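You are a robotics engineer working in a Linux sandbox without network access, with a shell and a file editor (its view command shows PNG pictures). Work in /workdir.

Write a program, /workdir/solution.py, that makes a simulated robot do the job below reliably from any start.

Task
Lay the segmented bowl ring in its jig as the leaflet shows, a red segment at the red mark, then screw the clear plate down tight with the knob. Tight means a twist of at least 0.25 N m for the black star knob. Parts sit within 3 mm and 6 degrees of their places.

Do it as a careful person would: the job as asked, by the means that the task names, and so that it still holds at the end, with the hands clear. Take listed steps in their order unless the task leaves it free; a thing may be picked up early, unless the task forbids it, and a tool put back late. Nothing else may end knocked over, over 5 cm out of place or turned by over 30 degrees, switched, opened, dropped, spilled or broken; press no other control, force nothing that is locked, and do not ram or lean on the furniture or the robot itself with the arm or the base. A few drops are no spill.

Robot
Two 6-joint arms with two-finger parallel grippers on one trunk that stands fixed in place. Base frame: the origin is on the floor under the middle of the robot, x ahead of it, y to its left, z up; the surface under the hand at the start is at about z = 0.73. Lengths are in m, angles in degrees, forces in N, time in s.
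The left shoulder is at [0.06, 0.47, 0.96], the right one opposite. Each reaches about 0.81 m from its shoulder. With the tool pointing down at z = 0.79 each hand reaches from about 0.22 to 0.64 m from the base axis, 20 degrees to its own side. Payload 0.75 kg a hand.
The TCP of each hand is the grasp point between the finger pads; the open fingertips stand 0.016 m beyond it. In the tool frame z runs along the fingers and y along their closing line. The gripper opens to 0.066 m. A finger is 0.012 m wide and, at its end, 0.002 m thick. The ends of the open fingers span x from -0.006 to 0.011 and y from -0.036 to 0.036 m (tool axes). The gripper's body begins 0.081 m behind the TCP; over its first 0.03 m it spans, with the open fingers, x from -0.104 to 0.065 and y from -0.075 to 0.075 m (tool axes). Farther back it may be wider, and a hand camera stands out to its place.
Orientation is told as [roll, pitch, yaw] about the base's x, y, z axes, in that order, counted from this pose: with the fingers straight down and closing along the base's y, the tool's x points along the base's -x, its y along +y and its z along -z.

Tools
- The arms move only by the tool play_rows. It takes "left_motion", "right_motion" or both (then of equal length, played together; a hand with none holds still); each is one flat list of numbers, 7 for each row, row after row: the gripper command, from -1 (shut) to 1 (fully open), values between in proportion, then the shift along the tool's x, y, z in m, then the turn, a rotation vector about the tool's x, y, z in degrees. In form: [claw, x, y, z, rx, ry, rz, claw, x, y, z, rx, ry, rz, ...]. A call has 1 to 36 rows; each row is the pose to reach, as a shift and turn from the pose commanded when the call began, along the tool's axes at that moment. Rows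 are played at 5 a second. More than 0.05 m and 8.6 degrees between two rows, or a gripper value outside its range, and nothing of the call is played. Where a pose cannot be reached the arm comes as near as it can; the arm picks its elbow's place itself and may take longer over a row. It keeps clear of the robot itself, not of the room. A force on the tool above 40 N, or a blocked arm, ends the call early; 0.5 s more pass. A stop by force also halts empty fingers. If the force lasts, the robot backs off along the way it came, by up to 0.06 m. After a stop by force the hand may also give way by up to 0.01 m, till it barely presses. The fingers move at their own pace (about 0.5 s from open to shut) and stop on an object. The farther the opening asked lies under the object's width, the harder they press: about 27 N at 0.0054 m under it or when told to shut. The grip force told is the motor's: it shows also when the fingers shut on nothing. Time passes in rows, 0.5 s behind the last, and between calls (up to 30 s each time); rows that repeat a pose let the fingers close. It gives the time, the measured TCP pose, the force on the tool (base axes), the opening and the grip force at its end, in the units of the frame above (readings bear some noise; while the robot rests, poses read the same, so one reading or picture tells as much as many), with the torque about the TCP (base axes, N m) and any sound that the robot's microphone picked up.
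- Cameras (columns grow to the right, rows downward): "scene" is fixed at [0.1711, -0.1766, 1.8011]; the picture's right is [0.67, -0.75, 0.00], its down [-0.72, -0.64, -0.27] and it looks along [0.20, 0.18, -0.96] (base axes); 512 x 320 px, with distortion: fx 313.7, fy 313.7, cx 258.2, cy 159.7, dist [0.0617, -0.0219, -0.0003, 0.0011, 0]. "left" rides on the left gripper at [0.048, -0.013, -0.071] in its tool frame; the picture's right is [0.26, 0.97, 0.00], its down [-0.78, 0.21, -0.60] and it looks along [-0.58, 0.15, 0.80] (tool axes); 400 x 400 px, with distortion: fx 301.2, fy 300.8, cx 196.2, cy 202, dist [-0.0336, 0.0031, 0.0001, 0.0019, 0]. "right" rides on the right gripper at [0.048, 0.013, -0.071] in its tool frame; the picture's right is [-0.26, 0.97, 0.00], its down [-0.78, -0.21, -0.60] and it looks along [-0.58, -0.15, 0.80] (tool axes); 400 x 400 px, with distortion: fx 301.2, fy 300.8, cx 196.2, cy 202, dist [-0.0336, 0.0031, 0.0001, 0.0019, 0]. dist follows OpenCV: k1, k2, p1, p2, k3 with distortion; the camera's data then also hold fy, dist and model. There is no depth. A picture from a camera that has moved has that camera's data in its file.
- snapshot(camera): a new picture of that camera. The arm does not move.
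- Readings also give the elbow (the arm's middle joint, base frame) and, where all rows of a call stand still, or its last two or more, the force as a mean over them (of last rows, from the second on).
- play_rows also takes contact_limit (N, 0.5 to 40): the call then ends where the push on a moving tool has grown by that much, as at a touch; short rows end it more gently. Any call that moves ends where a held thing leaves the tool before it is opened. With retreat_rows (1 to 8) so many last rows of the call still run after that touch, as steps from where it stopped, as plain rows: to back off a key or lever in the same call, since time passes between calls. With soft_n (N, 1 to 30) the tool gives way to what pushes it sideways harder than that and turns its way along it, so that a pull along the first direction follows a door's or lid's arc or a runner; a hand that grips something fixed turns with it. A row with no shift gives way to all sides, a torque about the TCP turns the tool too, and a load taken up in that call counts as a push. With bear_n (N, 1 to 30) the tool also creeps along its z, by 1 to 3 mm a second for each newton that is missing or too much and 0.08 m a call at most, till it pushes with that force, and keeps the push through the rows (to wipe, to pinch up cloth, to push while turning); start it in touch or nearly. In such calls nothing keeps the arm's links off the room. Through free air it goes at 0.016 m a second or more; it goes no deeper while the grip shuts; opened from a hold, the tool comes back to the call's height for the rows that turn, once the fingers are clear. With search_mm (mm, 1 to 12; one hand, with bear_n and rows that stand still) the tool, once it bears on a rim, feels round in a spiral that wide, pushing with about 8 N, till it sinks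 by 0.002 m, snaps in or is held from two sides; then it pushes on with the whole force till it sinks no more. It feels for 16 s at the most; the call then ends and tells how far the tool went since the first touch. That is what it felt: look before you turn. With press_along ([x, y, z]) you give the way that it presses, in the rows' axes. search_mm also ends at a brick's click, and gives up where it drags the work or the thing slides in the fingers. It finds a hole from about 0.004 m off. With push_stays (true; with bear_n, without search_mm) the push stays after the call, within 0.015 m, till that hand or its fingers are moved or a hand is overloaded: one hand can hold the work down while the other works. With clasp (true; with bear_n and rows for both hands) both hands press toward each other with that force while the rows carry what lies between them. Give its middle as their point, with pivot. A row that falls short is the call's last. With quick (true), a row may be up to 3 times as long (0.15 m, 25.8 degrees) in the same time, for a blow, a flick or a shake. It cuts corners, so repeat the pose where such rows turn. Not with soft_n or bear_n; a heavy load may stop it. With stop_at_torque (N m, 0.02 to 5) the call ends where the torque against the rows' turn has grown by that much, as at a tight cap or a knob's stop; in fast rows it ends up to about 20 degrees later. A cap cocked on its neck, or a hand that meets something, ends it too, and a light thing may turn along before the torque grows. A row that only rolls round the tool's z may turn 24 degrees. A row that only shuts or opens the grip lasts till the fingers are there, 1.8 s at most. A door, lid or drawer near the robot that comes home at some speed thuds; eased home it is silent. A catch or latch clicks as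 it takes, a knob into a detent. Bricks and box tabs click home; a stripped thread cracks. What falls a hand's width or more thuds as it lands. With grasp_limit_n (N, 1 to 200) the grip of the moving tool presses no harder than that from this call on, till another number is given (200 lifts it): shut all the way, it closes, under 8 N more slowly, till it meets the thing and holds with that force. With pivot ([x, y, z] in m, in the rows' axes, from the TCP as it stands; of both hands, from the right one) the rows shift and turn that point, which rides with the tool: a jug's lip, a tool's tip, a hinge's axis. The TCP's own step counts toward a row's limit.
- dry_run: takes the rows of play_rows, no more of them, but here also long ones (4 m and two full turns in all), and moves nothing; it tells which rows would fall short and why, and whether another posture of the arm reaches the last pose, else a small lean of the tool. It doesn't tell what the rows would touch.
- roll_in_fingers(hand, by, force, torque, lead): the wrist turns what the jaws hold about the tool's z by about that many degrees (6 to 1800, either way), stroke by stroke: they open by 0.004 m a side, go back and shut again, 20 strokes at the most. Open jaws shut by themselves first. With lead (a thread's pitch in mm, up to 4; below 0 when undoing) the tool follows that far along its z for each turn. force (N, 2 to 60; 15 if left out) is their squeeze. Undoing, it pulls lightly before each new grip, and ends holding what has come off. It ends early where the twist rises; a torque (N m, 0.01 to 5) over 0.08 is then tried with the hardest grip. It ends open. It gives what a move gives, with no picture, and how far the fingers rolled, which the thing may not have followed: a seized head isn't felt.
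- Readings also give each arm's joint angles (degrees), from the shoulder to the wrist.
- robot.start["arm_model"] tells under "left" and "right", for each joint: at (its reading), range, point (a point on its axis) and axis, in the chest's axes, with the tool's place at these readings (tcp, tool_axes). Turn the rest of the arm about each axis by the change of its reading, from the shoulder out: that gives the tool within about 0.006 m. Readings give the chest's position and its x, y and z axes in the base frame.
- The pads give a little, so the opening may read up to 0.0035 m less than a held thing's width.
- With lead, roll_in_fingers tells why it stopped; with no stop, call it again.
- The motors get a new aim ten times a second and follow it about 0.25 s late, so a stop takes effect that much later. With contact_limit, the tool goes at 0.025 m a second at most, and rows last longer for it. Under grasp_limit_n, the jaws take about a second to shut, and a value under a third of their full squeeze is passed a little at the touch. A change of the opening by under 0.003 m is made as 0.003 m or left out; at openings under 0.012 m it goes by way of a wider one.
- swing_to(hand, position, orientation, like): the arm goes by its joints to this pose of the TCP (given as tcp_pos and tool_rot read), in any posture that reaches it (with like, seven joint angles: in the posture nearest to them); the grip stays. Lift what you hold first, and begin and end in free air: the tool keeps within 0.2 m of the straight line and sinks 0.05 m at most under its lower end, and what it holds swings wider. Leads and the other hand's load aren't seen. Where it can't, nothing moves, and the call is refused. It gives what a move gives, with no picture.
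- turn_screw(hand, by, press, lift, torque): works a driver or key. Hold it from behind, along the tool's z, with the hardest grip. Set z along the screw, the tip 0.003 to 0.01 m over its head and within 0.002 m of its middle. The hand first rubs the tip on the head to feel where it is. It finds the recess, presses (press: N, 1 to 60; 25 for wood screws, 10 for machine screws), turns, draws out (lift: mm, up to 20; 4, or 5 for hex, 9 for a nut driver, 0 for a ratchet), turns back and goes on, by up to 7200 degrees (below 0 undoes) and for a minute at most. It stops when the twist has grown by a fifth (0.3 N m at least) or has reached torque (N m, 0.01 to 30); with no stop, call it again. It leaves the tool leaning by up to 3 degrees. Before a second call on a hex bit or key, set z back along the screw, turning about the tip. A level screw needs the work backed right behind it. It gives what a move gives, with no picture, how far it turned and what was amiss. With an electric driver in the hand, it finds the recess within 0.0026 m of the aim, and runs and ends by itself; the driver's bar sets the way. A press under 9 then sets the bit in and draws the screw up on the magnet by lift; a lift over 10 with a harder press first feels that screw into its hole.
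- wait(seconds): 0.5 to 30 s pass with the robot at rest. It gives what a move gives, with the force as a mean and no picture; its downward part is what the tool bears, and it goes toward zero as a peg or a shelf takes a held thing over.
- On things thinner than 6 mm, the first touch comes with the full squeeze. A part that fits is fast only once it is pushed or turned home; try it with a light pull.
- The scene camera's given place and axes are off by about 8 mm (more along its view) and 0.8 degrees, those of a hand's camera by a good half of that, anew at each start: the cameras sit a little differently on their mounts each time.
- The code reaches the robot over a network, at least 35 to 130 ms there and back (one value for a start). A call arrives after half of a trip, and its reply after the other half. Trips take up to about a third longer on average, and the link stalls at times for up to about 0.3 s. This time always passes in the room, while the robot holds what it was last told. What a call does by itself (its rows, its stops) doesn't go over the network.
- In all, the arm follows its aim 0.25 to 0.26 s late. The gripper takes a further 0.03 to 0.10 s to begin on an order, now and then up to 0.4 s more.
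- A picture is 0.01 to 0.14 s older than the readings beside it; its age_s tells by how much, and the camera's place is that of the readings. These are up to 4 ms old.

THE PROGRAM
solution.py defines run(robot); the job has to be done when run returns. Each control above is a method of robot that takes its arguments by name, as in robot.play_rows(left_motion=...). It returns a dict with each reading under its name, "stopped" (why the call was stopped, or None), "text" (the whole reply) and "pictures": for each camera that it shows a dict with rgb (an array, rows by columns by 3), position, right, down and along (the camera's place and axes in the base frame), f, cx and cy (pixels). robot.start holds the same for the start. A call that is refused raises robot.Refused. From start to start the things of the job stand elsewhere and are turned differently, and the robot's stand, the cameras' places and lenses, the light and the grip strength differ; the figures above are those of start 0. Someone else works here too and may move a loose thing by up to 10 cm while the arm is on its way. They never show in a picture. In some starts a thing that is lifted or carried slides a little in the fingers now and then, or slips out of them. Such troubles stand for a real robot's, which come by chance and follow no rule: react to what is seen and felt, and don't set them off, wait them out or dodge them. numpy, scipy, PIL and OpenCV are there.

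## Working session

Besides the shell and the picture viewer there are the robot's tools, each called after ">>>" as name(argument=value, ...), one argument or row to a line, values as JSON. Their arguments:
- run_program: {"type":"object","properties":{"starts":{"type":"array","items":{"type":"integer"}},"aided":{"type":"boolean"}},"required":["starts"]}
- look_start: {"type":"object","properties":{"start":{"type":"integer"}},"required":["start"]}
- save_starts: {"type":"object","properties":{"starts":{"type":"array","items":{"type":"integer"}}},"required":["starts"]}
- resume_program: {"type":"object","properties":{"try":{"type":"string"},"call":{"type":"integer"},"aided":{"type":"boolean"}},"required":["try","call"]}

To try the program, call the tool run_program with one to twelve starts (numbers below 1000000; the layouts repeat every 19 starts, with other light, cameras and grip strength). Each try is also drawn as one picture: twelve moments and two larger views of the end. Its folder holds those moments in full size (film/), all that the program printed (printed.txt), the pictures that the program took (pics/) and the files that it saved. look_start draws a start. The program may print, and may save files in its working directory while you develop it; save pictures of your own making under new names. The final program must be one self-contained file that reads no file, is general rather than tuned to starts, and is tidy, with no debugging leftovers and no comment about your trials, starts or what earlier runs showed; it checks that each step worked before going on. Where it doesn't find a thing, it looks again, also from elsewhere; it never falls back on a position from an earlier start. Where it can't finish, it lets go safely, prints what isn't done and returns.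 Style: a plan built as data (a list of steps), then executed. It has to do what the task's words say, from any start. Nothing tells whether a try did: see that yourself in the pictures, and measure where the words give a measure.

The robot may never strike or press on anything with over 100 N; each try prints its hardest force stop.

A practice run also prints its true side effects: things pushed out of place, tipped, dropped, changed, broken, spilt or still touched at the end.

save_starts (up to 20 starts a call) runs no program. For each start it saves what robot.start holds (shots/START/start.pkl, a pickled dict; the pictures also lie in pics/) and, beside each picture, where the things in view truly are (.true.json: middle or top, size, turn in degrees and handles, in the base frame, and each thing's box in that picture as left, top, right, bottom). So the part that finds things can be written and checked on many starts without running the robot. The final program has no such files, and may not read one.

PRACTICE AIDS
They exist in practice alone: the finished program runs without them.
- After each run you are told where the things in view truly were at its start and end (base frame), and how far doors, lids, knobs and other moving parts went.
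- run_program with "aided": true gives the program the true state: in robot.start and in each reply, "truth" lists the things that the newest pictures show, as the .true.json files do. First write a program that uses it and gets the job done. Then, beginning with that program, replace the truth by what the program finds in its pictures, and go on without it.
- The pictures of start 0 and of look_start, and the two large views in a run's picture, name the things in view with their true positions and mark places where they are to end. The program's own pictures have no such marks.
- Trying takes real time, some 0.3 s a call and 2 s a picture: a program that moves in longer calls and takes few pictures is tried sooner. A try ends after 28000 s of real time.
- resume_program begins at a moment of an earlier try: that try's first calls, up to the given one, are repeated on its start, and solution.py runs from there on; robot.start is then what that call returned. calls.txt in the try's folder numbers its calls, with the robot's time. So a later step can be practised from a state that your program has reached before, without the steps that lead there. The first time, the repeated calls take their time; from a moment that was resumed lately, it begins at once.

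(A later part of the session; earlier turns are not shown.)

```bash
cd /workdir && wc -l src/*.py && cat src/10_geometry.py src/20_*.py
```

```text
  192 src/10_geometry.py
  347 src/20_vision.py
   95 src/30_kinematics.py
  113 src/40_bench.py
  204 src/50_arm.py
  184 src/60_planning.py
  416 src/70_job.py
 1551 total
"""Lay the segmented ring in its jig and clamp it with the clear plate and the star knob.

All places are kept in the jig's frame: origin on the bench under the stud, z up, the red
mark on -x. Each arm is calibrated against the jig with its own camera. Poses are 4x4
matrices, lengths metres and angles radians.
"""
from dataclasses import dataclass, field
from functools import cache
from itertools import combinations, groupby, product

import cv2
import numpy as np
from scipy.ndimage import gaussian_filter1d, maximum_filter, maximum_filter1d, minimum_filter1d
from scipy.optimize import least_squares
from scipy.spatial import ConvexHull
from scipy.spatial.transform import Rotation

DEG = np.pi / 180
MM = 0.001
UP = np.array([0.0, 0.0, 1.0])

# The kit.
BENCH_Z = 0.73
BOARD_HALF, BOARD_TOP, RIM_TOP = 104.7 * MM, 15 * MM, 21 * MM
DISC, RIM_INNER, RIM_OUTER, CHAMFER = 48.5 * MM, 75.5 * MM, 85.1 * MM, 1.5 * MM
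MARK = np.array([[-86.5, 0, 15], [-102, 10.5, 15], [-102, -10.5, 15]]) * MM
STUD_RADIUS, STUD_TOP = 4 * MM, 71.3 * MM
SEG_LONG, SEG_SHORT, SEG_WIDTH, SEG_HEIGHT = 39.7 * MM, 25.8 * MM, 26 * MM, 22 * MM
RING_RADIUS, RING_TOP = (DISC + RIM_INNER) / 2, BOARD_TOP + SEG_HEIGHT
PLATE_RADIUS, SHEET, HUB_RADIUS, HUB_TOP = 76.5 * MM, 4 * MM, 19 * MM, 24 * MM
KNOB_RADIUS, KNOB_LOBE, KNOB_HEIGHT = 18.9 * MM, 1.85 * MM, 24 * MM
KNOB_START, KNOB_END, PITCH = STUD_TOP - 3.3 * MM, RING_TOP + HUB_TOP, 1.25 * MM
TIGHT = 0.45  # N m; the task asks for 0.25 at least


class Trouble(Exception):
    """A step did not work out."""


class Stopped(Trouble):
    """The robot ended a motion early."""


# ---------------------------------------------------------------- geometry

def pose(rotation=None, position=(0, 0, 0)):
    out = np.eye(4)
    if rotation is not None:
        out[:3, :3] = rotation
    out[:3, 3] = position
    return out


def shift(x, y, z):
    return pose(position=(x, y, z))


def turn(axis, angle):
    """Rotation about the x, y or z axis (0, 1 or 2)."""
    i, j = (axis + 1) % 3, (axis + 2) % 3
    out = np.eye(4)
    out[i, i] = out[j, j] = np.cos(angle)
    out[j, i] = np.sin(angle)
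    out[i, j] = -out[j, i]
    return out


def inverse(frame):
    return pose(frame[:3, :3].T, -frame[:3, :3].T @ frame[:3, 3])


def carry(frame, points):
    return np.asarray(points) @ frame[:3, :3].T + frame[:3, 3]


def nudged(frame, step):
    """The frame turned about its origin by step[:3] and shifted by step[3:], in outer axes."""
    return pose(cv2.Rodrigues(np.array(step[:3], float))[0] @ frame[:3, :3], frame[:3, 3] + step[3:])


def gap(target, frame):
    """The step that nudges frame onto target."""
    spin = Rotation.from_matrix(target[:3, :3] @ frame[:3, :3].T).as_rotvec()
    return np.r_[spin, target[:3, 3] - frame[:3, 3]]


def raised(frame, height):
    return shift(0, 0, height) @ frame


def heading(frame):
    return np.arctan2(frame[1, 0], frame[0, 0])


def wrap(angle, period=2 * np.pi):
    return (angle + period / 2) % period - period / 2


def unit(vectors):
    return vectors / (np.linalg.norm(vectors, axis=-1, keepdims=True) + 1e-12)


def spread(angle, length):
    """Covariance of a step, from its deviations in angle and in length (one or three each)."""
    return np.diag(np.r_[np.broadcast_to(angle, 3), np.broadcast_to(length, 3)] ** 2)


def polygon(apothem, z, sides=12):
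    angles = (np.arange(sides) - 0.5) * 2 * np.pi / sides
    radius = apothem / np.cos(np.pi / sides)
    return np.c_[radius * np.cos(angles), radius * np.sin(angles), np.full(sides, z)]


def star(radius, lobe, z, count):
    """Points round a circle, or round five lobes that stand out from it."""
    angles = np.arange(count) * 2 * np.pi / count
    radii = radius + lobe * np.cos(5 * angles)
    return np.c_[radii * np.cos(angles), radii * np.sin(angles), np.full(count, z)]


def along(lines, count, margin=0.12):
    """Points and unit tangents spread over straight lines, given as pairs of ends."""
    lines = np.asarray(lines, float).reshape(-1, 2, 3)
    share = np.linspace(margin, 1 - margin, count)[None, :, None]
    points = lines[:, :1] * (1 - share) + lines[:, 1:] * share
    return points.reshape(-1, 3), np.repeat(unit(lines[:, 1] - lines[:, 0]), count, axis=0)


def loop(corners):
    return np.stack([corners, np.roll(corners, -1, axis=0)], axis=1)


class Solid:
    """A convex body, for telling what is hidden and what would collide."""

    def __init__(self, corners, planes=None):
        self.corners = np.asarray(corners, float)
        self.planes = np.unique(ConvexHull(self.corners).equations.round(7), axis=0) if planes is None else planes

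    def at(self, frame):
        normals = self.planes[:, :3] @ frame[:3, :3].T
        return Solid(carry(frame, self.corners), np.c_[normals, self.planes[:, 3] - normals @ frame[:3, 3]])

    def distance(self, points):
        return (points @ self.planes[:, :3].T + self.planes[:, 3]).max(axis=-1)

    def hides(self, eye, points, margin):
        """Which lines of sight from eye to points pass through the body, grown by margin."""
        outside = self.planes[:, :3] @ eye + self.planes[:, 3] - margin
        rate = (points - eye) @ self.planes[:, :3].T
        crossing = -outside / np.where(abs(rate) < 1e-12, 1e-12, rate)
        enter = np.where(rate < 0, crossing, 0).max(axis=1)
        leave = np.where(rate >= 0, crossing, 1).min(axis=1)
        return np.maximum(enter, 0) < np.minimum(leave, 1)


def prism(apothem, low, high, sides=12):
    return Solid(np.r_[polygon(apothem, low, sides), polygon(apothem, high, sides)])


def block(xs, ys, zs):
    return Solid(np.array(list(product(xs, ys, zs))) * MM)


# A segment's frame is at its middle, with y toward its short face.
TRAPEZOID = np.array([[-SEG_LONG, -SEG_WIDTH], [SEG_LONG, -SEG_WIDTH],
                      [SEG_SHORT, SEG_WIDTH], [-SEG_SHORT, SEG_WIDTH]]) / 2
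SEGMENT = Solid([[*corner, z * SEG_HEIGHT / 2] for z in (-1, 1) for corner in TRAPEZOID])
SEGMENT_FACES = [(3, 2, 1, 0), (4, 5, 6, 7), (0, 1, 5, 4), (1, 2, 6, 5), (2, 3, 7, 6), (3, 0, 4, 7)]
BOARD = prism(BOARD_HALF, 0, BOARD_TOP, 4)
RIM = prism(RIM_OUTER, 0, RIM_TOP)
STUD = prism(STUD_RADIUS, RIM_TOP, STUD_TOP, 8)

# The frames of plate and knob are in the middle of their undersides; a lobe of the knob lies on x.
PLATE = [prism(PLATE_RADIUS, 0, SHEET, 24), prism(HUB_RADIUS, 0, HUB_TOP, 16)]
KNOB = [Solid(np.r_[star(KNOB_RADIUS, KNOB_LOBE, 0, 20), star(KNOB_RADIUS, KNOB_LOBE, KNOB_HEIGHT, 20)])]

# One finger in the tool's frame, with y counted outward from the face that grips.
FINGER = np.array([[-1.4, 0.2, 16.1], [8.1, 0.2, 16.1], [8.1, 2.2, 16.1], [-1.4, 2.2, 16.1],
                   [-24.6, 6.5, -46], [20.6, 6.5, -46], [20.6, 29.5, -46], [-24.6, 29.5, -46]]) * MM
KNUCKLE = block((-24, 21), (6.5, 29), (-62, -38)).corners
FINGERTIP = np.array([3.3, 0, 16]) * MM


def both_fingers(points, opening):
    return [(points + [0, opening / 2, 0]) * [1, side, 1] for side in (-1, 1)]


def slot_pose(slot):
    """Where the segment of a slot belongs; slots count from the red mark."""
    return turn(2, np.pi + slot * 30 * DEG) @ shift(RING_RADIUS, 0, BOARD_TOP + SEG_HEIGHT / 2) @ turn(2, np.pi / 2)


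# ---------------------------------------------------------------- pictures

def camera_pose(picture):
    axes = np.array([picture["right"], picture["down"], picture["along"]], float).T
    return pose(Rotation.from_matrix(axes).as_matrix(), picture["position"])


class View:
    """A picture with its lens, its camera's pose and the fingers that stand in it."""

    def __init__(self, picture, frame, bench_hue=None):
        self.picture, self.rgb = picture, np.asarray(picture["rgb"], np.float32)
        self.focal = np.array([picture["f"], picture.get("fy", picture["f"])])
        self.middle = np.array([picture["cx"], picture["cy"]])
        self.lens = np.array(picture.get("dist", np.zeros(5)), float)
        self.frame, self.bench_hue = frame, bench_hue
        self.covered = np.zeros(self.rgb.shape[:2], np.uint8)

    @property
    def eye(self):
        return self.frame[:3, 3]

    def project(self, points):
        local = (np.asarray(points) - self.eye) @ self.frame[:3, :3]
        depth = np.maximum(local[..., 2], 2 * MM)
        x, y = local[..., 0] / depth, local[..., 1] / depth
        k1, k2, p1, p2, k3 = self.lens
        r2 = np.minimum(x * x + y * y, 1.5)
        radial = 1 + r2 * (k1 + r2 * (k2 + r2 * k3))
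        return np.stack([x * radial + 2 * p1 * x * y + p2 * (r2 + 2 * x * x),
                         y * radial + 2 * p2 * x * y + p1 * (r2 + 2 * y * y)], -1) * self.focal + self.middle

    def outline(self, corners):
        """The pixels that a convex body covers."""
        mask = np.zeros_like(self.covered)
        pixels = np.clip(self.project(corners), -5000, 5000)
        cv2.fillConvexPoly(mask, cv2.convexHull(np.round(pixels).astype(np.int32)), 1)
        return mask

    def cover_fingers(self, tool, opening, margin):
        for corners in both_fingers(FINGER, opening) + both_fingers(KNUCKLE, opening):
            self.covered |= self.outline(carry(tool, corners))
        self.covered = cv2.dilate(self.covered, cv2.getStructuringElement(cv2.MORPH_ELLIPSE, (2 * margin + 1,) * 2))

    def shows(self, points, blockers=()):
        """Which points lie in the picture and behind neither a finger nor a blocker."""
        pixels = np.round(self.project(points)).astype(int)
        limit = np.array(self.covered.shape[::-1]) - 4
        seen = ((pixels >= 3) & (pixels <= limit)).all(axis=-1) & ((points - self.eye) @ self.frame[:3, 2] > 0.02)
        pixels = np.clip(pixels, 0, limit)
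        seen &= self.covered[pixels[..., 1], pixels[..., 0]] == 0
        for solid in blockers:
            seen &= ~solid.hides(self.eye, points, 0.7 * MM)
        return seen

    def sample(self, pixels):
        pixels = np.clip(pixels, -10, 5000).astype(np.float32)
        return cv2.remap(self.rgb, pixels[..., 0], pixels[..., 1], cv2.INTER_LINEAR, borderMode=cv2.BORDER_REPLICATE)

    def colour(self, points, blockers=()):
        """Median colour at those of the points that show, or None."""
        points = points[self.shows(points, blockers)]
        return np.median(self.sample(self.project(points)[None])[0], axis=0) if len(points) >= 4 else None

    def from_above(self, centre, half, z, step):
        """The picture laid on a level plane: grid points, their colours, and which of them show."""
        ticks = np.arange(-half, half + step / 2, step)
        grid = np.stack(np.broadcast_arrays(centre[0] + ticks[:, None], centre[1] + ticks, z), -1)
        return grid, self.sample(self.project(grid)), self.shows(grid)


def warmth(colour):
    return np.log((colour[..., 0] + 4) / (colour[..., 1] + 4))


def contrast(slope, colour):
    """Strength of a colour step: against the local brightness, with changes of hue counted extra."""
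    hue = slope - colour * (slope.sum(-1, keepdims=True) / (colour.sum(-1, keepdims=True) + 1))
    return (np.linalg.norm(slope, axis=-1) + 2 * np.linalg.norm(hue, axis=-1)) / (colour.mean(-1) + 30)


def find_edges(view, points, tangents, falls, reach):
    """Look across each projected edge point for a colour step.

    falls gives for each point the colour weights that drop toward the edge's right hand side,
    seen along its tangent; zeros accept any step. Returns pixels, normals and which were found.
    """
    pixels = view.project(points)
    lengthwise = unit(view.project(points + tangents * 0.2 * MM) - pixels)
    normals = np.c_[-lengthwise[:, 1], lengthwise[:, 0]]
    offsets = np.arange(-reach - 2.5, reach + 2.6, 0.5)
    line = pixels[:, None] + normals[:, None] * offsets[:, None]
    profile = sum(view.sample(line + lengthwise[:, None] * k) for k in (-2, -1, 0, 1, 2)) / 5
    slope = gaussian_filter1d(profile, 1.7, axis=1, order=1, mode="nearest") * 4
    signed = -2 * np.einsum("nsc,nc->ns", slope, falls) / (profile.mean(axis=(1, 2))[:, None] + 30)
    level = gaussian_filter1d(profile, 6, axis=1, mode="nearest")
    strength = np.where(falls.any(axis=1)[:, None], signed, contrast(slope, level))[:, 4:-4]
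    offsets = offsets[4:-4]
    peaks = (strength[:, 1:-1] >= strength[:, :-2]) & (strength[:, 1:-1] > strength[:, 2:]) & (strength[:, 1:-1] > 0.11)
    merit = np.sqrt(np.maximum(strength[:, 1:-1], 0)) * np.exp(-0.5 * (offsets[1:-1] / reach) ** 2) * peaks
    best = merit.argmax(axis=1) + 1
    before, top, after = (strength[np.arange(len(points)), best + k] for k in (-1, 0, 1))
    fine = np.clip(0.5 * (before - after) / np.minimum(before - 2 * top + after, -1e-9), -1, 1)
    return pixels + normals * (offsets[best] + 0.5 * fine)[:, None], normals, peaks.any(axis=1)


@dataclass
class Fit:
    frame: np.ndarray
    covariance: np.ndarray
    hits: int
    share: float


def fit_body(view, edges_of, guess, prior, reaches, blockers=()):
    """Pose of a known body from its edges in a picture, starting from a guess with covariance prior.

    edges_of(eye) gives points, tangents and falls, all in the body's frame.
    """
    frame, stiffness = guess, np.linalg.inv(prior)
    for reach in reaches:
        local, tangents, falls = edges_of(carry(inverse(frame), view.eye))
        seen = view.shows(carry(frame, local), blockers)
        if seen.sum() < 8:
            return Fit(guess, prior, 0, 0.0)
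        pixels, normals, found = find_edges(view, carry(frame, local[seen]), tangents[seen] @ frame[:3, :3].T,
                                            falls[seen], reach)
        local, pixels, normals = local[seen][found], pixels[found], normals[found]
        for scale in (reach / 2, reach / 3, reach / 4, reach / 4):
            points = carry(frame, local)
            projected = view.project(points)
            misses = ((pixels - projected) * normals).sum(axis=1)
            rates = np.stack([((view.project(points + axis * 1e-5) - projected) * normals).sum(axis=1) / 1e-5
                              for axis in np.eye(3)], axis=1)
            jacobian = np.c_[np.cross(points - frame[:3, 3], rates), rates]
            weights = 1 / (1 + (misses / scale) ** 2) ** 2 / (2 * scale) ** 2
            information = jacobian.T * weights @ jacobian + stiffness
            pull = jacobian.T @ (weights * misses) + stiffness @ gap(guess, frame)
            frame = nudged(frame, np.linalg.solve(information, pull))
    hits = int((abs(misses) < max(0.9, 0.55 * MM * view.focal[0] / np.linalg.norm(frame[:3, 3] - view.eye))).sum())
    return Fit(frame, np.linalg.inv(information), hits, hits / seen.sum())


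def edge_set(*groups):
    """Join (points, tangents, fall) groups."""
    return (np.concatenate([g[0] for g in groups]), np.concatenate([g[1] for g in groups]),
            np.concatenate([np.tile(np.array(g[2], float), (len(g[0]), 1)) for g in groups]))


ANY, RED, GREEN, BLUE = (0, 0, 0), (1, 0, 0), (0, 1, 0), (0, 0, 1)


def jig_edges(eye):
    disc, tangents = along(loop(polygon(DISC, RIM_TOP - CHAMFER)), 6)
    sight = eye - disc
    far = (sight * np.cross(tangents, UP)).sum(axis=1) < -0.8 * sight[:, 2]
    disc[far] = along(loop(polygon(DISC - CHAMFER, RIM_TOP)), 6)[0][far]
    return edge_set((*along(loop(polygon(RIM_OUTER, RIM_TOP + 0.2 * MM)), 10), BLUE),
                    (*along(loop(polygon(BOARD_HALF, BOARD_TOP, 4)), 40, 0.03), RED),
                    (disc, tangents, BLUE), (*along(loop(MARK[::-1]), 4, 0.25), GREEN))


def facing(corners, faces, eye):
    return [face for face in faces
            if unit(np.cross(corners[face[1]] - corners[face[0]], corners[face[2]] - corners[face[1]]))
            @ unit(eye - corners[face[0]]) > 0.08]


def segment_edges(eye):
    pairs = {tuple(sorted(pair)) for face in facing(SEGMENT.corners, SEGMENT_FACES, eye) for pair in loop(face)}
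    return edge_set((*along(SEGMENT.corners[np.array(sorted(pairs))], 13), ANY))


def curve(corners):
    return along(loop(corners), 1, 0.5)


def plate_edges(eye):
    return edge_set((*curve(star(HUB_RADIUS - 0.7 * MM, 0, HUB_TOP, 72)), ANY),
                    (*curve(star(4.6 * MM, 0, HUB_TOP, 20)[::-1]), GREEN))


def knob_edges(eye):
    """The outline of the head's top: past its bevel on the near side, at the bevel's ridge on the far side."""
    points, tangents = curve(star(KNOB_RADIUS, KNOB_LOBE, KNOB_HEIGHT - 1.5 * MM, 80))
    sight = eye - points
    far = (sight * np.cross(tangents, UP)).sum(axis=1) < -0.8 * sight[:, 2]
    points[far] = curve(star(KNOB_RADIUS - 1.2 * MM, KNOB_LOBE, KNOB_HEIGHT, 80))[0][far]
    return edge_set((points, tangents, ANY))


def finger_edges(opening):
    """The outline of the open fingers against whatever lies behind them."""
    def edges_of(eye):
        groups = []
        for corners, order in zip(both_fingers(FINGER, opening), (1, -1)):
            faces = [face[::order] for face in SEGMENT_FACES]
            pairs = {tuple(pair) for face in facing(corners, faces, eye) for pair in loop(face)}
            for a, b in sorted(pair for pair in pairs if pair[::-1] not in pairs and min(pair) < 4):
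                groups.append((*along(corners[[b, a]], 5 if max(a, b) < 4 else 30, 0.05), GREEN))
        return edge_set(*groups)
    return edges_of


# ---------------------------------------------------------------- finding things

def spot_jig(view, centre, half, z):
    """Rough pose of the jig from its white disc and rim and its red mark, with a score; z is the bench's height."""
    step = 2 * MM
    grid, colours, seen = view.from_above(centre, half, z + RIM_TOP, step)
    light = np.log(cv2.GaussianBlur(colours, (0, 0), 0.6) + 4)
    blueness = np.clip(2 * light[..., 2] - light[..., 0] - light[..., 1], -2, 2)
    radius = np.hypot(*np.mgrid[-51:52, -51:52]) * step

    def ring_mean(image, inner, outer):
        ring = ((radius >= inner) & (radius < outer)).astype(np.float32)
        total, count = (cv2.filter2D(part.astype(np.float32), -1, ring, borderType=cv2.BORDER_CONSTANT)
                        for part in (image * seen, seen))
        return np.where(count > 0.35 * ring.sum(), total / np.maximum(count, 1), np.nan)

    bands = [(0.015, DISC), (DISC + 0.004, RIM_INNER - 0.002), (RIM_INNER + 0.002, RIM_OUTER + 0.001), (0.09, 0.102)]
    disc, channel, rim, board = (ring_mean(blueness + 0.5 * light[..., 2], *band) for band in bands)
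    score = np.nan_to_num(np.minimum(disc, rim) - np.maximum(channel, board), nan=-1)
    peak = np.unravel_index(score.argmax(), score.shape)
    offsets = grid[..., :2] - grid[peak][:2]
    redness = cv2.GaussianBlur(warmth(colours) * seen * (colours[..., 0] > 60), (0, 0), 1.5)
    redness *= abs(np.linalg.norm(offsets, axis=-1) - 0.097) < 0.01
    mark = np.unravel_index(redness.argmax(), redness.shape)
    frame = shift(*grid[peak][:2], z) @ turn(2, np.arctan2(-offsets[mark][1], -offsets[mark][0]))
    return frame, score[peak], redness[mark] > 0.55


def hue(colour):
    light = np.log(colour + 4)
    return light[..., ::2] - light[..., 1:2]


def bench_hue(view):
    """The bench's hue in a picture that shows much of it: that of the greenest share."""
    smooth = cv2.blur(view.rgb, (7, 7))
    colours = smooth[(view.covered == 0) & (smooth[..., 1] > 35)]
    return np.median(hue(colours[warmth(colours) <= np.percentile(warmth(colours), 25)]), axis=0)


def like_bench(view, colours):
    return (np.linalg.norm(hue(colours) - view.bench_hue, axis=-1) < 0.09) & (colours[..., 1] > 25)


def within(outline, *shares):
    """Points on copies of an outline that are scaled about its middle."""
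    middle, points = outline.mean(axis=0), along(loop(outline), max(16 // len(outline), 1))[0]
    return np.concatenate([middle + (points - middle) * share for share in shares])


def tell_segment(view, top, blockers):
    """'red', 'dark' or 'pale' by the colour within the outline top, or None if that is no wood."""
    inside = view.colour(within(top, 0.3, 0.7), blockers)
    if inside is None:
        return None
    red, blue = hue(inside) - view.bench_hue
    if red < 0.18 or red - blue < 0.3:
        return None
    return "red" if red + blue > 0.66 else "dark" if red + blue > 0.26 else "pale"


def tell_plate(view, top, blockers):
    hole, steel = view.colour(within(top, 0.08, 0.15), blockers), view.colour(within(top, 0.5, 0.8), blockers)
    plain = hole is not None and steel is not None and warmth(steel) - view.bench_hue[0] < 0.45
    return "plate" if plain and hole[1] < 0.7 * steel[1] else None


def tell_knob(view, top, blockers):
    inside, around = view.colour(within(top, 0.3, 0.7), blockers), view.colour(within(top, 1.5, 1.9), blockers)
    plain = inside is not None and around is not None and 0.05 < warmth(inside) - view.bench_hue[0] < 0.42
    return "knob" if plain and inside[1] < 1.1 * around[1] else None


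@dataclass(eq=False)
class Model:
    """A kind of part as it rests on a level surface: its pose over the origin, and how it shows."""
    shape: list
    rest: np.ndarray
    top: np.ndarray
    period: float
    edges_of: object
    tell: object

    @property
    def radius(self):
        return max(np.linalg.norm(solid.corners[:, :2], axis=1).max() for solid in self.shape)


def resting_segment(rest):
    corners = carry(rest, SEGMENT.corners)
    top = max(SEGMENT_FACES, key=lambda face: corners[list(face), 2].mean())
    return Model([SEGMENT], raised(rest, -corners[:, 2].min()), SEGMENT.corners[list(top)], 360 * DEG, segment_edges, tell_segment)


UPRIGHT = resting_segment(np.eye(4))
FLAT_PLATE = Model(PLATE, np.eye(4), star(HUB_RADIUS - 0.7 * MM, 0, HUB_TOP, 16), DEG, plate_edges, tell_plate)
STANDING_KNOB = Model(KNOB, np.eye(4), star(KNOB_RADIUS, KNOB_LOBE, KNOB_HEIGHT - MM, 20), 72 * DEG, knob_edges, tell_knob)


def match_outline(view, centre, half, outline, period):
    """Places and headings where a level outline shows best, as (score, x, y, heading)."""
    step = 1.25 * MM
    grid, colours, seen = view.from_above(centre, half, outline[:, 2].mean(), step)
    colours = cv2.GaussianBlur(colours, (0, 0), 0.8)
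    level = cv2.GaussianBlur(colours, (0, 0), 2)
    slopes = np.gradient(colours, axis=(0, 1))
    inner = cv2.erode(seen.astype(np.uint8), np.ones((3, 3))) > 0
    sharp = [np.minimum(contrast(slopes[0] * np.cos(a) + slopes[1] * np.sin(a), level), 3) for a in np.arange(24) * 7.5 * DEG]
    sharp = [cv2.dilate(np.where(inner, np.clip((sharp[k] - sharp[k - 12]) / 0.2, 0, 1), 0.3).astype(np.float32),
                        np.ones((2, 2))) for k in range(24)]
    best, best_heading = np.zeros((2, *seen.shape), np.float32)
    for angle in np.arange(0, period - 1e-6, 7.5 * DEG):
        points, tangents = along(loop(carry(turn(2, angle), outline)), 20 // len(outline), 0.12 if len(outline) < 8 else 0.5)
        across = np.round(np.arctan2(-tangents[:, 0], tangents[:, 1]) / (7.5 * DEG)).astype(int) % 24
        votes = np.array([np.roll(sharp[k], -np.round(p[:2] / step).astype(int), (0, 1)) for p, k in zip(points, across)])
        sides = votes.reshape(4, -1, *seen.shape).mean(axis=1)
        score = 0.7 * sides.mean(axis=0) + 0.3 * sides.min(axis=0)
        best_heading[score > best] = angle
        best = np.maximum(best, score)
    best += 0.02 * cv2.GaussianBlur(best, (0, 0), 1.5)
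    peaks = np.argwhere((best == maximum_filter(best, 9)) & (best > 0.45) & seen)
    return sorted(((best[i, j], *grid[i, j, :2], best_heading[i, j]) for i, j in peaks), reverse=True)


def find_parts(view, centre, half, model, floor=0.0, blockers=(), hints=()):
    """Parts that rest as in model at the height floor, as (fit, kind); hints are poses to try first."""
    rest = raised(model.rest, floor)
    prior = spread((0.5 * DEG, 0.5 * DEG, 10 * DEG), (4 * MM, 4 * MM, 1.5 * MM))
    matches = match_outline(view, centre, half, carry(rest, model.top), model.period)[:40]
    places = [(*hint[:2, 3], heading(hint @ inverse(rest))) for hint in hints] + [match[1:] for match in matches]
    found = []
    for (x, y, angle), doubt in product(places, (3 * MM, 5 * MM)):
        guess = shift(x, y, 0) @ turn(2, angle) @ rest
        known = any(fit.share > 0.85 and np.linalg.norm(gap(fit.frame, guess)[3:]) < 12 * MM for fit, _ in found)
        if not known and model.tell(view, carry(guess, model.top), blockers):
            scale = view.focal[0] / np.linalg.norm(guess[:3, 3] - view.eye)
            fit = fit_body(view, model.edges_of, guess, prior,
                           np.maximum(np.array([doubt, 2.4 * MM, 1.6 * MM]) * scale, (4, 3, 2)), blockers)
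            kind = model.tell(view, carry(fit.frame, model.top), blockers)
            if kind and fit.hits >= 38 and fit.share > 0.7:
                found.append((fit, kind))
    return found
```

```bash
cd /workdir && cat src/30_*.py src/40_*.py
```

```text
# ---------------------------------------------------------------- kinematics

SHOULDERS = {"left": np.array([0.06, 0.47, 0.96]), "right": np.array([0.06, -0.47, 0.96])}
JOINT_SENSE = {"left": np.array([-1, 1, 1, -1, 1, -1]), "right": np.ones(6)}
UPPER_ARM, FOREARM, HAND = np.array([0.06, 0, 0.3]), 0.3, 0.2
JOINT_LOW = np.array([-170, -95, 24, -120, 14, -172]) * DEG
JOINT_HIGH = np.array([170, 68.5, 170, 120, 123, 172]) * DEG
SPARE = np.array([3, 1.2, 7, 20, 7, 2.5]) * DEG
DOWN = turn(1, np.pi)


def forward(side, q):
    """Tool pose in the base frame for six joint angles."""
    return (shift(*SHOULDERS[side]) @ turn(2, q[0]) @ turn(1, q[1]) @ shift(*UPPER_ARM) @ turn(1, q[2])
            @ shift(0, 0, FOREARM) @ turn(2, q[3]) @ turn(1, q[4]) @ turn(2, q[5]) @ shift(0, 0, HAND))


def backward(side, tool):
    """Joint angles, elbow up, for a tool pose in the base frame; stretched out where it is too far."""
    wrist = carry(tool, [0, 0, -HAND]) - SHOULDERS[side]
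    upper, crank, span = np.linalg.norm(UPPER_ARM), np.arctan2(UPPER_ARM[0], UPPER_ARM[2]), np.linalg.norm(wrist)

    def corner(a, b, opposite):
        return np.arccos(np.clip((a * a + b * b - opposite * opposite) / (2 * a * b), -1, 1))

    swing = np.arctan2(wrist[1], wrist[0])
    shoulder = np.arctan2(np.hypot(*wrist[:2]), wrist[2]) - corner(upper, span, FOREARM) - crank
    elbow = np.pi - corner(upper, FOREARM, span) + crank
    rest = (turn(2, swing) @ turn(1, shoulder + elbow)).T[:3, :3] @ tool[:3, :3]
    return np.array([swing, shoulder, elbow, np.arctan2(rest[1, 2], rest[0, 2]),
                     np.arccos(np.clip(rest[2, 2], -1, 1)), np.arctan2(rest[2, 1], -rest[2, 0])])


def within_limits(q, spare=0):
    return bool(((q >= JOINT_LOW - spare) & (q <= JOINT_HIGH + spare)).all())


def read_tool(side, reply):
    angles = Rotation.from_euler("xyz", reply[side + "_tool_rot"], degrees=True)
    return pose(angles.as_matrix(), reply[side + "_tcp_pos"]) @ DOWN


class Calibration:
    """Where an arm's tool and camera truly are in the jig's frame, given its joint readings.

    The unknowns are the jig's x, y, z and heading, the zero errors of joints 2 to 6 (that of
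    joint 1 is part of the jig's pose) and the camera's error on its mount.
    """
    DOUBT = np.r_[0.05, 0.05, 5 * MM, 0.3, np.array([0.5, 0.5, 3.5, 2.5, 2.5]) * DEG, [0.5 * DEG] * 3, [5 * MM] * 3]
    SCATTER = spread(0.12 * DEG, 0.5 * MM)

    def __init__(self, side, mount, jig):
        self.side, self.told_mount = side, mount
        self.guess = np.r_[jig[:3, 3], heading(jig), np.zeros(11)]
        self.sightings, self.fingers = [], []
        self.adopt(self.guess)

    def adopt(self, values):
        self.values = values
        self.jig = shift(*values[:3]) @ turn(2, values[3])
        self.zero = np.r_[0, values[4:9]]
        self.mount = nudged(self.told_mount, values[9:])

    def tool(self, q):
        return inverse(self.jig) @ forward(self.side, q + self.zero)

    def joints(self, tool):
        return backward(self.side, self.jig @ tool) - self.zero

    def add_sighting(self, q, fit, camera):
        """Take in a fit of the jig, made with the camera assumed at camera."""
        seen = inverse(fit.frame) @ camera
        lever = np.eye(6)
        lever[3:, :3] = np.cross(seen[:3, 3], np.eye(3))
        self.sightings.append((q, seen, self.whitener(lever @ fit.covariance @ lever.T + self.SCATTER)))

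    def add_fingers(self, fit):
        """Take in a fit of the fingers, made in the tool's frame with the camera as told."""
        self.fingers.append((fit.frame, self.whitener(fit.covariance + spread(0.3 * DEG, 0.3 * MM))))

    @staticmethod
    def whitener(covariance):
        return np.linalg.inv(np.linalg.cholesky(covariance))

    def solve(self):
        def misses(values):
            self.adopt(values)
            parts = [weight @ gap(seen, self.tool(q) @ self.mount) for q, seen, weight in self.sightings]
            parts += [weight @ gap(seen, self.told_mount @ inverse(self.mount)) for seen, weight in self.fingers]
            return np.concatenate(parts + [(values - self.guess) / self.DOUBT])

        result = least_squares(misses, self.values, loss="soft_l1", f_scale=2.0, x_scale=self.DOUBT, max_nfev=12)
        self.adopt(result.x)



# ---------------------------------------------------------------- the bench

STOCK = {"red": 3, "dark": 3, "pale": 6, "plate": 1, "knob": 1}


@dataclass(eq=False)
class Thing:
    """A part of the kit: loose on the bench, in a hand, or fitted in the jig."""
    kind: str
    model: Model
    frame: np.ndarray
    state: str = "loose"
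    failures: list = field(default_factory=list)

    @property
    def solids(self):
        return [solid.at(self.frame) for solid in self.model.shape]

    @property
    def place(self):
        return self.frame[:3, 3]


class Bench:
    """What is known of the bench: the parts on it, where it is bare, and how high things stand."""
    CELL, CORNER, SHAPE = 2 * MM, np.array([-0.7, -0.9]), (600, 900)
    LEAFLET_SLOPE, LEAFLET_HEIGHT = 1.45, 0.28

    def __init__(self):
        self.things = []
        self.grid = np.moveaxis(np.indices(self.SHAPE), 0, -1) * self.CELL + self.CORNER
        self.bare = np.zeros(self.SHAPE, bool)

    @classmethod
    def cells(cls, points):
        index = np.clip(np.round((points[..., :2] - cls.CORNER) / cls.CELL), 0, np.array(cls.SHAPE) - 1).astype(int)
        return index[..., 0], index[..., 1]

    def loose(self, kind=None):
        return [thing for thing in self.things if thing.state == "loose" and kind in (None, thing.kind)]

    def missing(self):
        kinds = [thing.kind for thing in self.things]
        return [kind for kind, count in STOCK.items() if kinds.count(kind) < count]

    def solids(self, *left_out):
        return [solid for thing in self.things if thing.state != "held" and thing not in left_out
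                for solid in thing.solids]

    def blockers(self, *left_out):
        """What hides the view; the plate's sheet does not."""
        return [thing.solids[-1] for thing in self.things if thing.state != "held" and thing not in left_out]

    def fitted(self, kind):
        return [thing for thing in self.things if thing.state == "fitted" and thing.kind == kind]

    def mark_bare(self, view):
        points = np.dstack([self.grid, np.zeros(self.SHAPE)])
        bare = like_bench(view, cv2.blur(view.sample(view.project(points)), (3, 3)))
        bare &= view.shows(points) & (np.linalg.norm(points - view.eye, axis=-1) < 1.6 * view.eye[2])
        self.bare |= cv2.morphologyEx(bare.astype(np.uint8), cv2.MORPH_OPEN, np.ones((7, 7))) > 0

    def take_stock(self, view, centre, half, models):
        """Bring the loose parts up to date from a picture. Returns those that it shows."""
        clearance, shown = self.terrain(0, *self.loose()), []
        found = [(*item, model) for model in models for item in find_parts(
            view, centre, half, model, 0, [BOARD], [thing.frame for thing in self.loose() if thing.model is model])]
        for fit, kind, model in sorted(found, key=lambda item: -item[0].share):
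            place = fit.frame[:3, 3]
            on_bench = (clearance(place[None]) > -8 * MM
                        or self.bare[self.cells(place + star(model.radius + 10 * MM, 0, 0, 24))].mean() > 0.45)
            if not on_bench or any(np.linalg.norm(place - thing.place) < 22 * MM for thing in shown):
                continue
            thing = next((thing for thing in self.loose(kind) if np.linalg.norm(place - thing.place) < 22 * MM), None)
            if thing is None:
                thing = Thing(kind, model, fit.frame)
                self.things.append(thing)
            thing.model, thing.frame = model, fit.frame
            shown.append(thing)
            self.bare |= np.linalg.norm(self.grid - place[:2], axis=-1) < model.radius + 8 * MM
        for thing in self.loose():
            colour = view.colour(within(carry(thing.frame, thing.model.top), 0.3, 0.7))
            replaced = any(np.linalg.norm(other.place - thing.place) < 22 * MM for other in shown)
            if thing not in shown and (replaced or colour is not None and like_bench(view, colour)):
                self.things.remove(thing)
        return shown

    def free_spots(self, near, radius, *left_out):
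        """Places on bare bench with room for a thing of that radius, the nearest first."""
        room = cv2.distanceTransform(self.bare.astype(np.uint8), cv2.DIST_L2, 5) * self.CELL
        spots = np.r_[[near[:2]], self.grid[::12, ::12].reshape(-1, 2)]
        clearance = self.terrain(radius + 18 * MM, *left_out)
        spots = [spot for spot in spots[room[self.cells(spots)] > radius + 4 * MM] if clearance(np.r_[spot, 0][None]) == 0]
        return sorted(spots, key=lambda spot: np.linalg.norm(spot - near[:2]))

    def leaflet(self):
        """Heights behind the last bare bench, where the leaflet leans back."""
        x, y = self.grid[:, 0, 0], self.grid[0, :, 1]
        foot = minimum_filter1d(np.where(self.bare, x[:, None], 0.07).max(axis=0), 31)
        foot = np.maximum(foot, np.where(abs(y) < BOARD_HALF + 0.04, BOARD_HALF, 0.07))
        return np.clip((x[:, None] - foot) * self.LEAFLET_SLOPE, 0, self.LEAFLET_HEIGHT) * (abs(y) < 0.36)

    def terrain(self, margin, *left_out, floor=0.0):
        """A function that tells how far points stay above everything, all grown sideways by margin."""
        heights = np.zeros(self.SHAPE, np.float32)
        for solid in sorted([BOARD, RIM, STUD, *self.solids(*left_out)], key=lambda solid: solid.corners[:, 2].max()):
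            corners = np.stack(self.cells(solid.corners)[::-1], -1).astype(np.int32)
            cv2.fillConvexPoly(heights, cv2.convexHull(corners), float(solid.corners[:, 2].max()))
        size = 2 * round(margin / self.CELL) + 1
        heights = cv2.dilate(np.maximum(heights, self.leaflet()).clip(floor), cv2.getStructuringElement(cv2.MORPH_ELLIPSE, (size, size)))
        return lambda points: (points[:, 2] - heights[self.cells(points)]).min()
```

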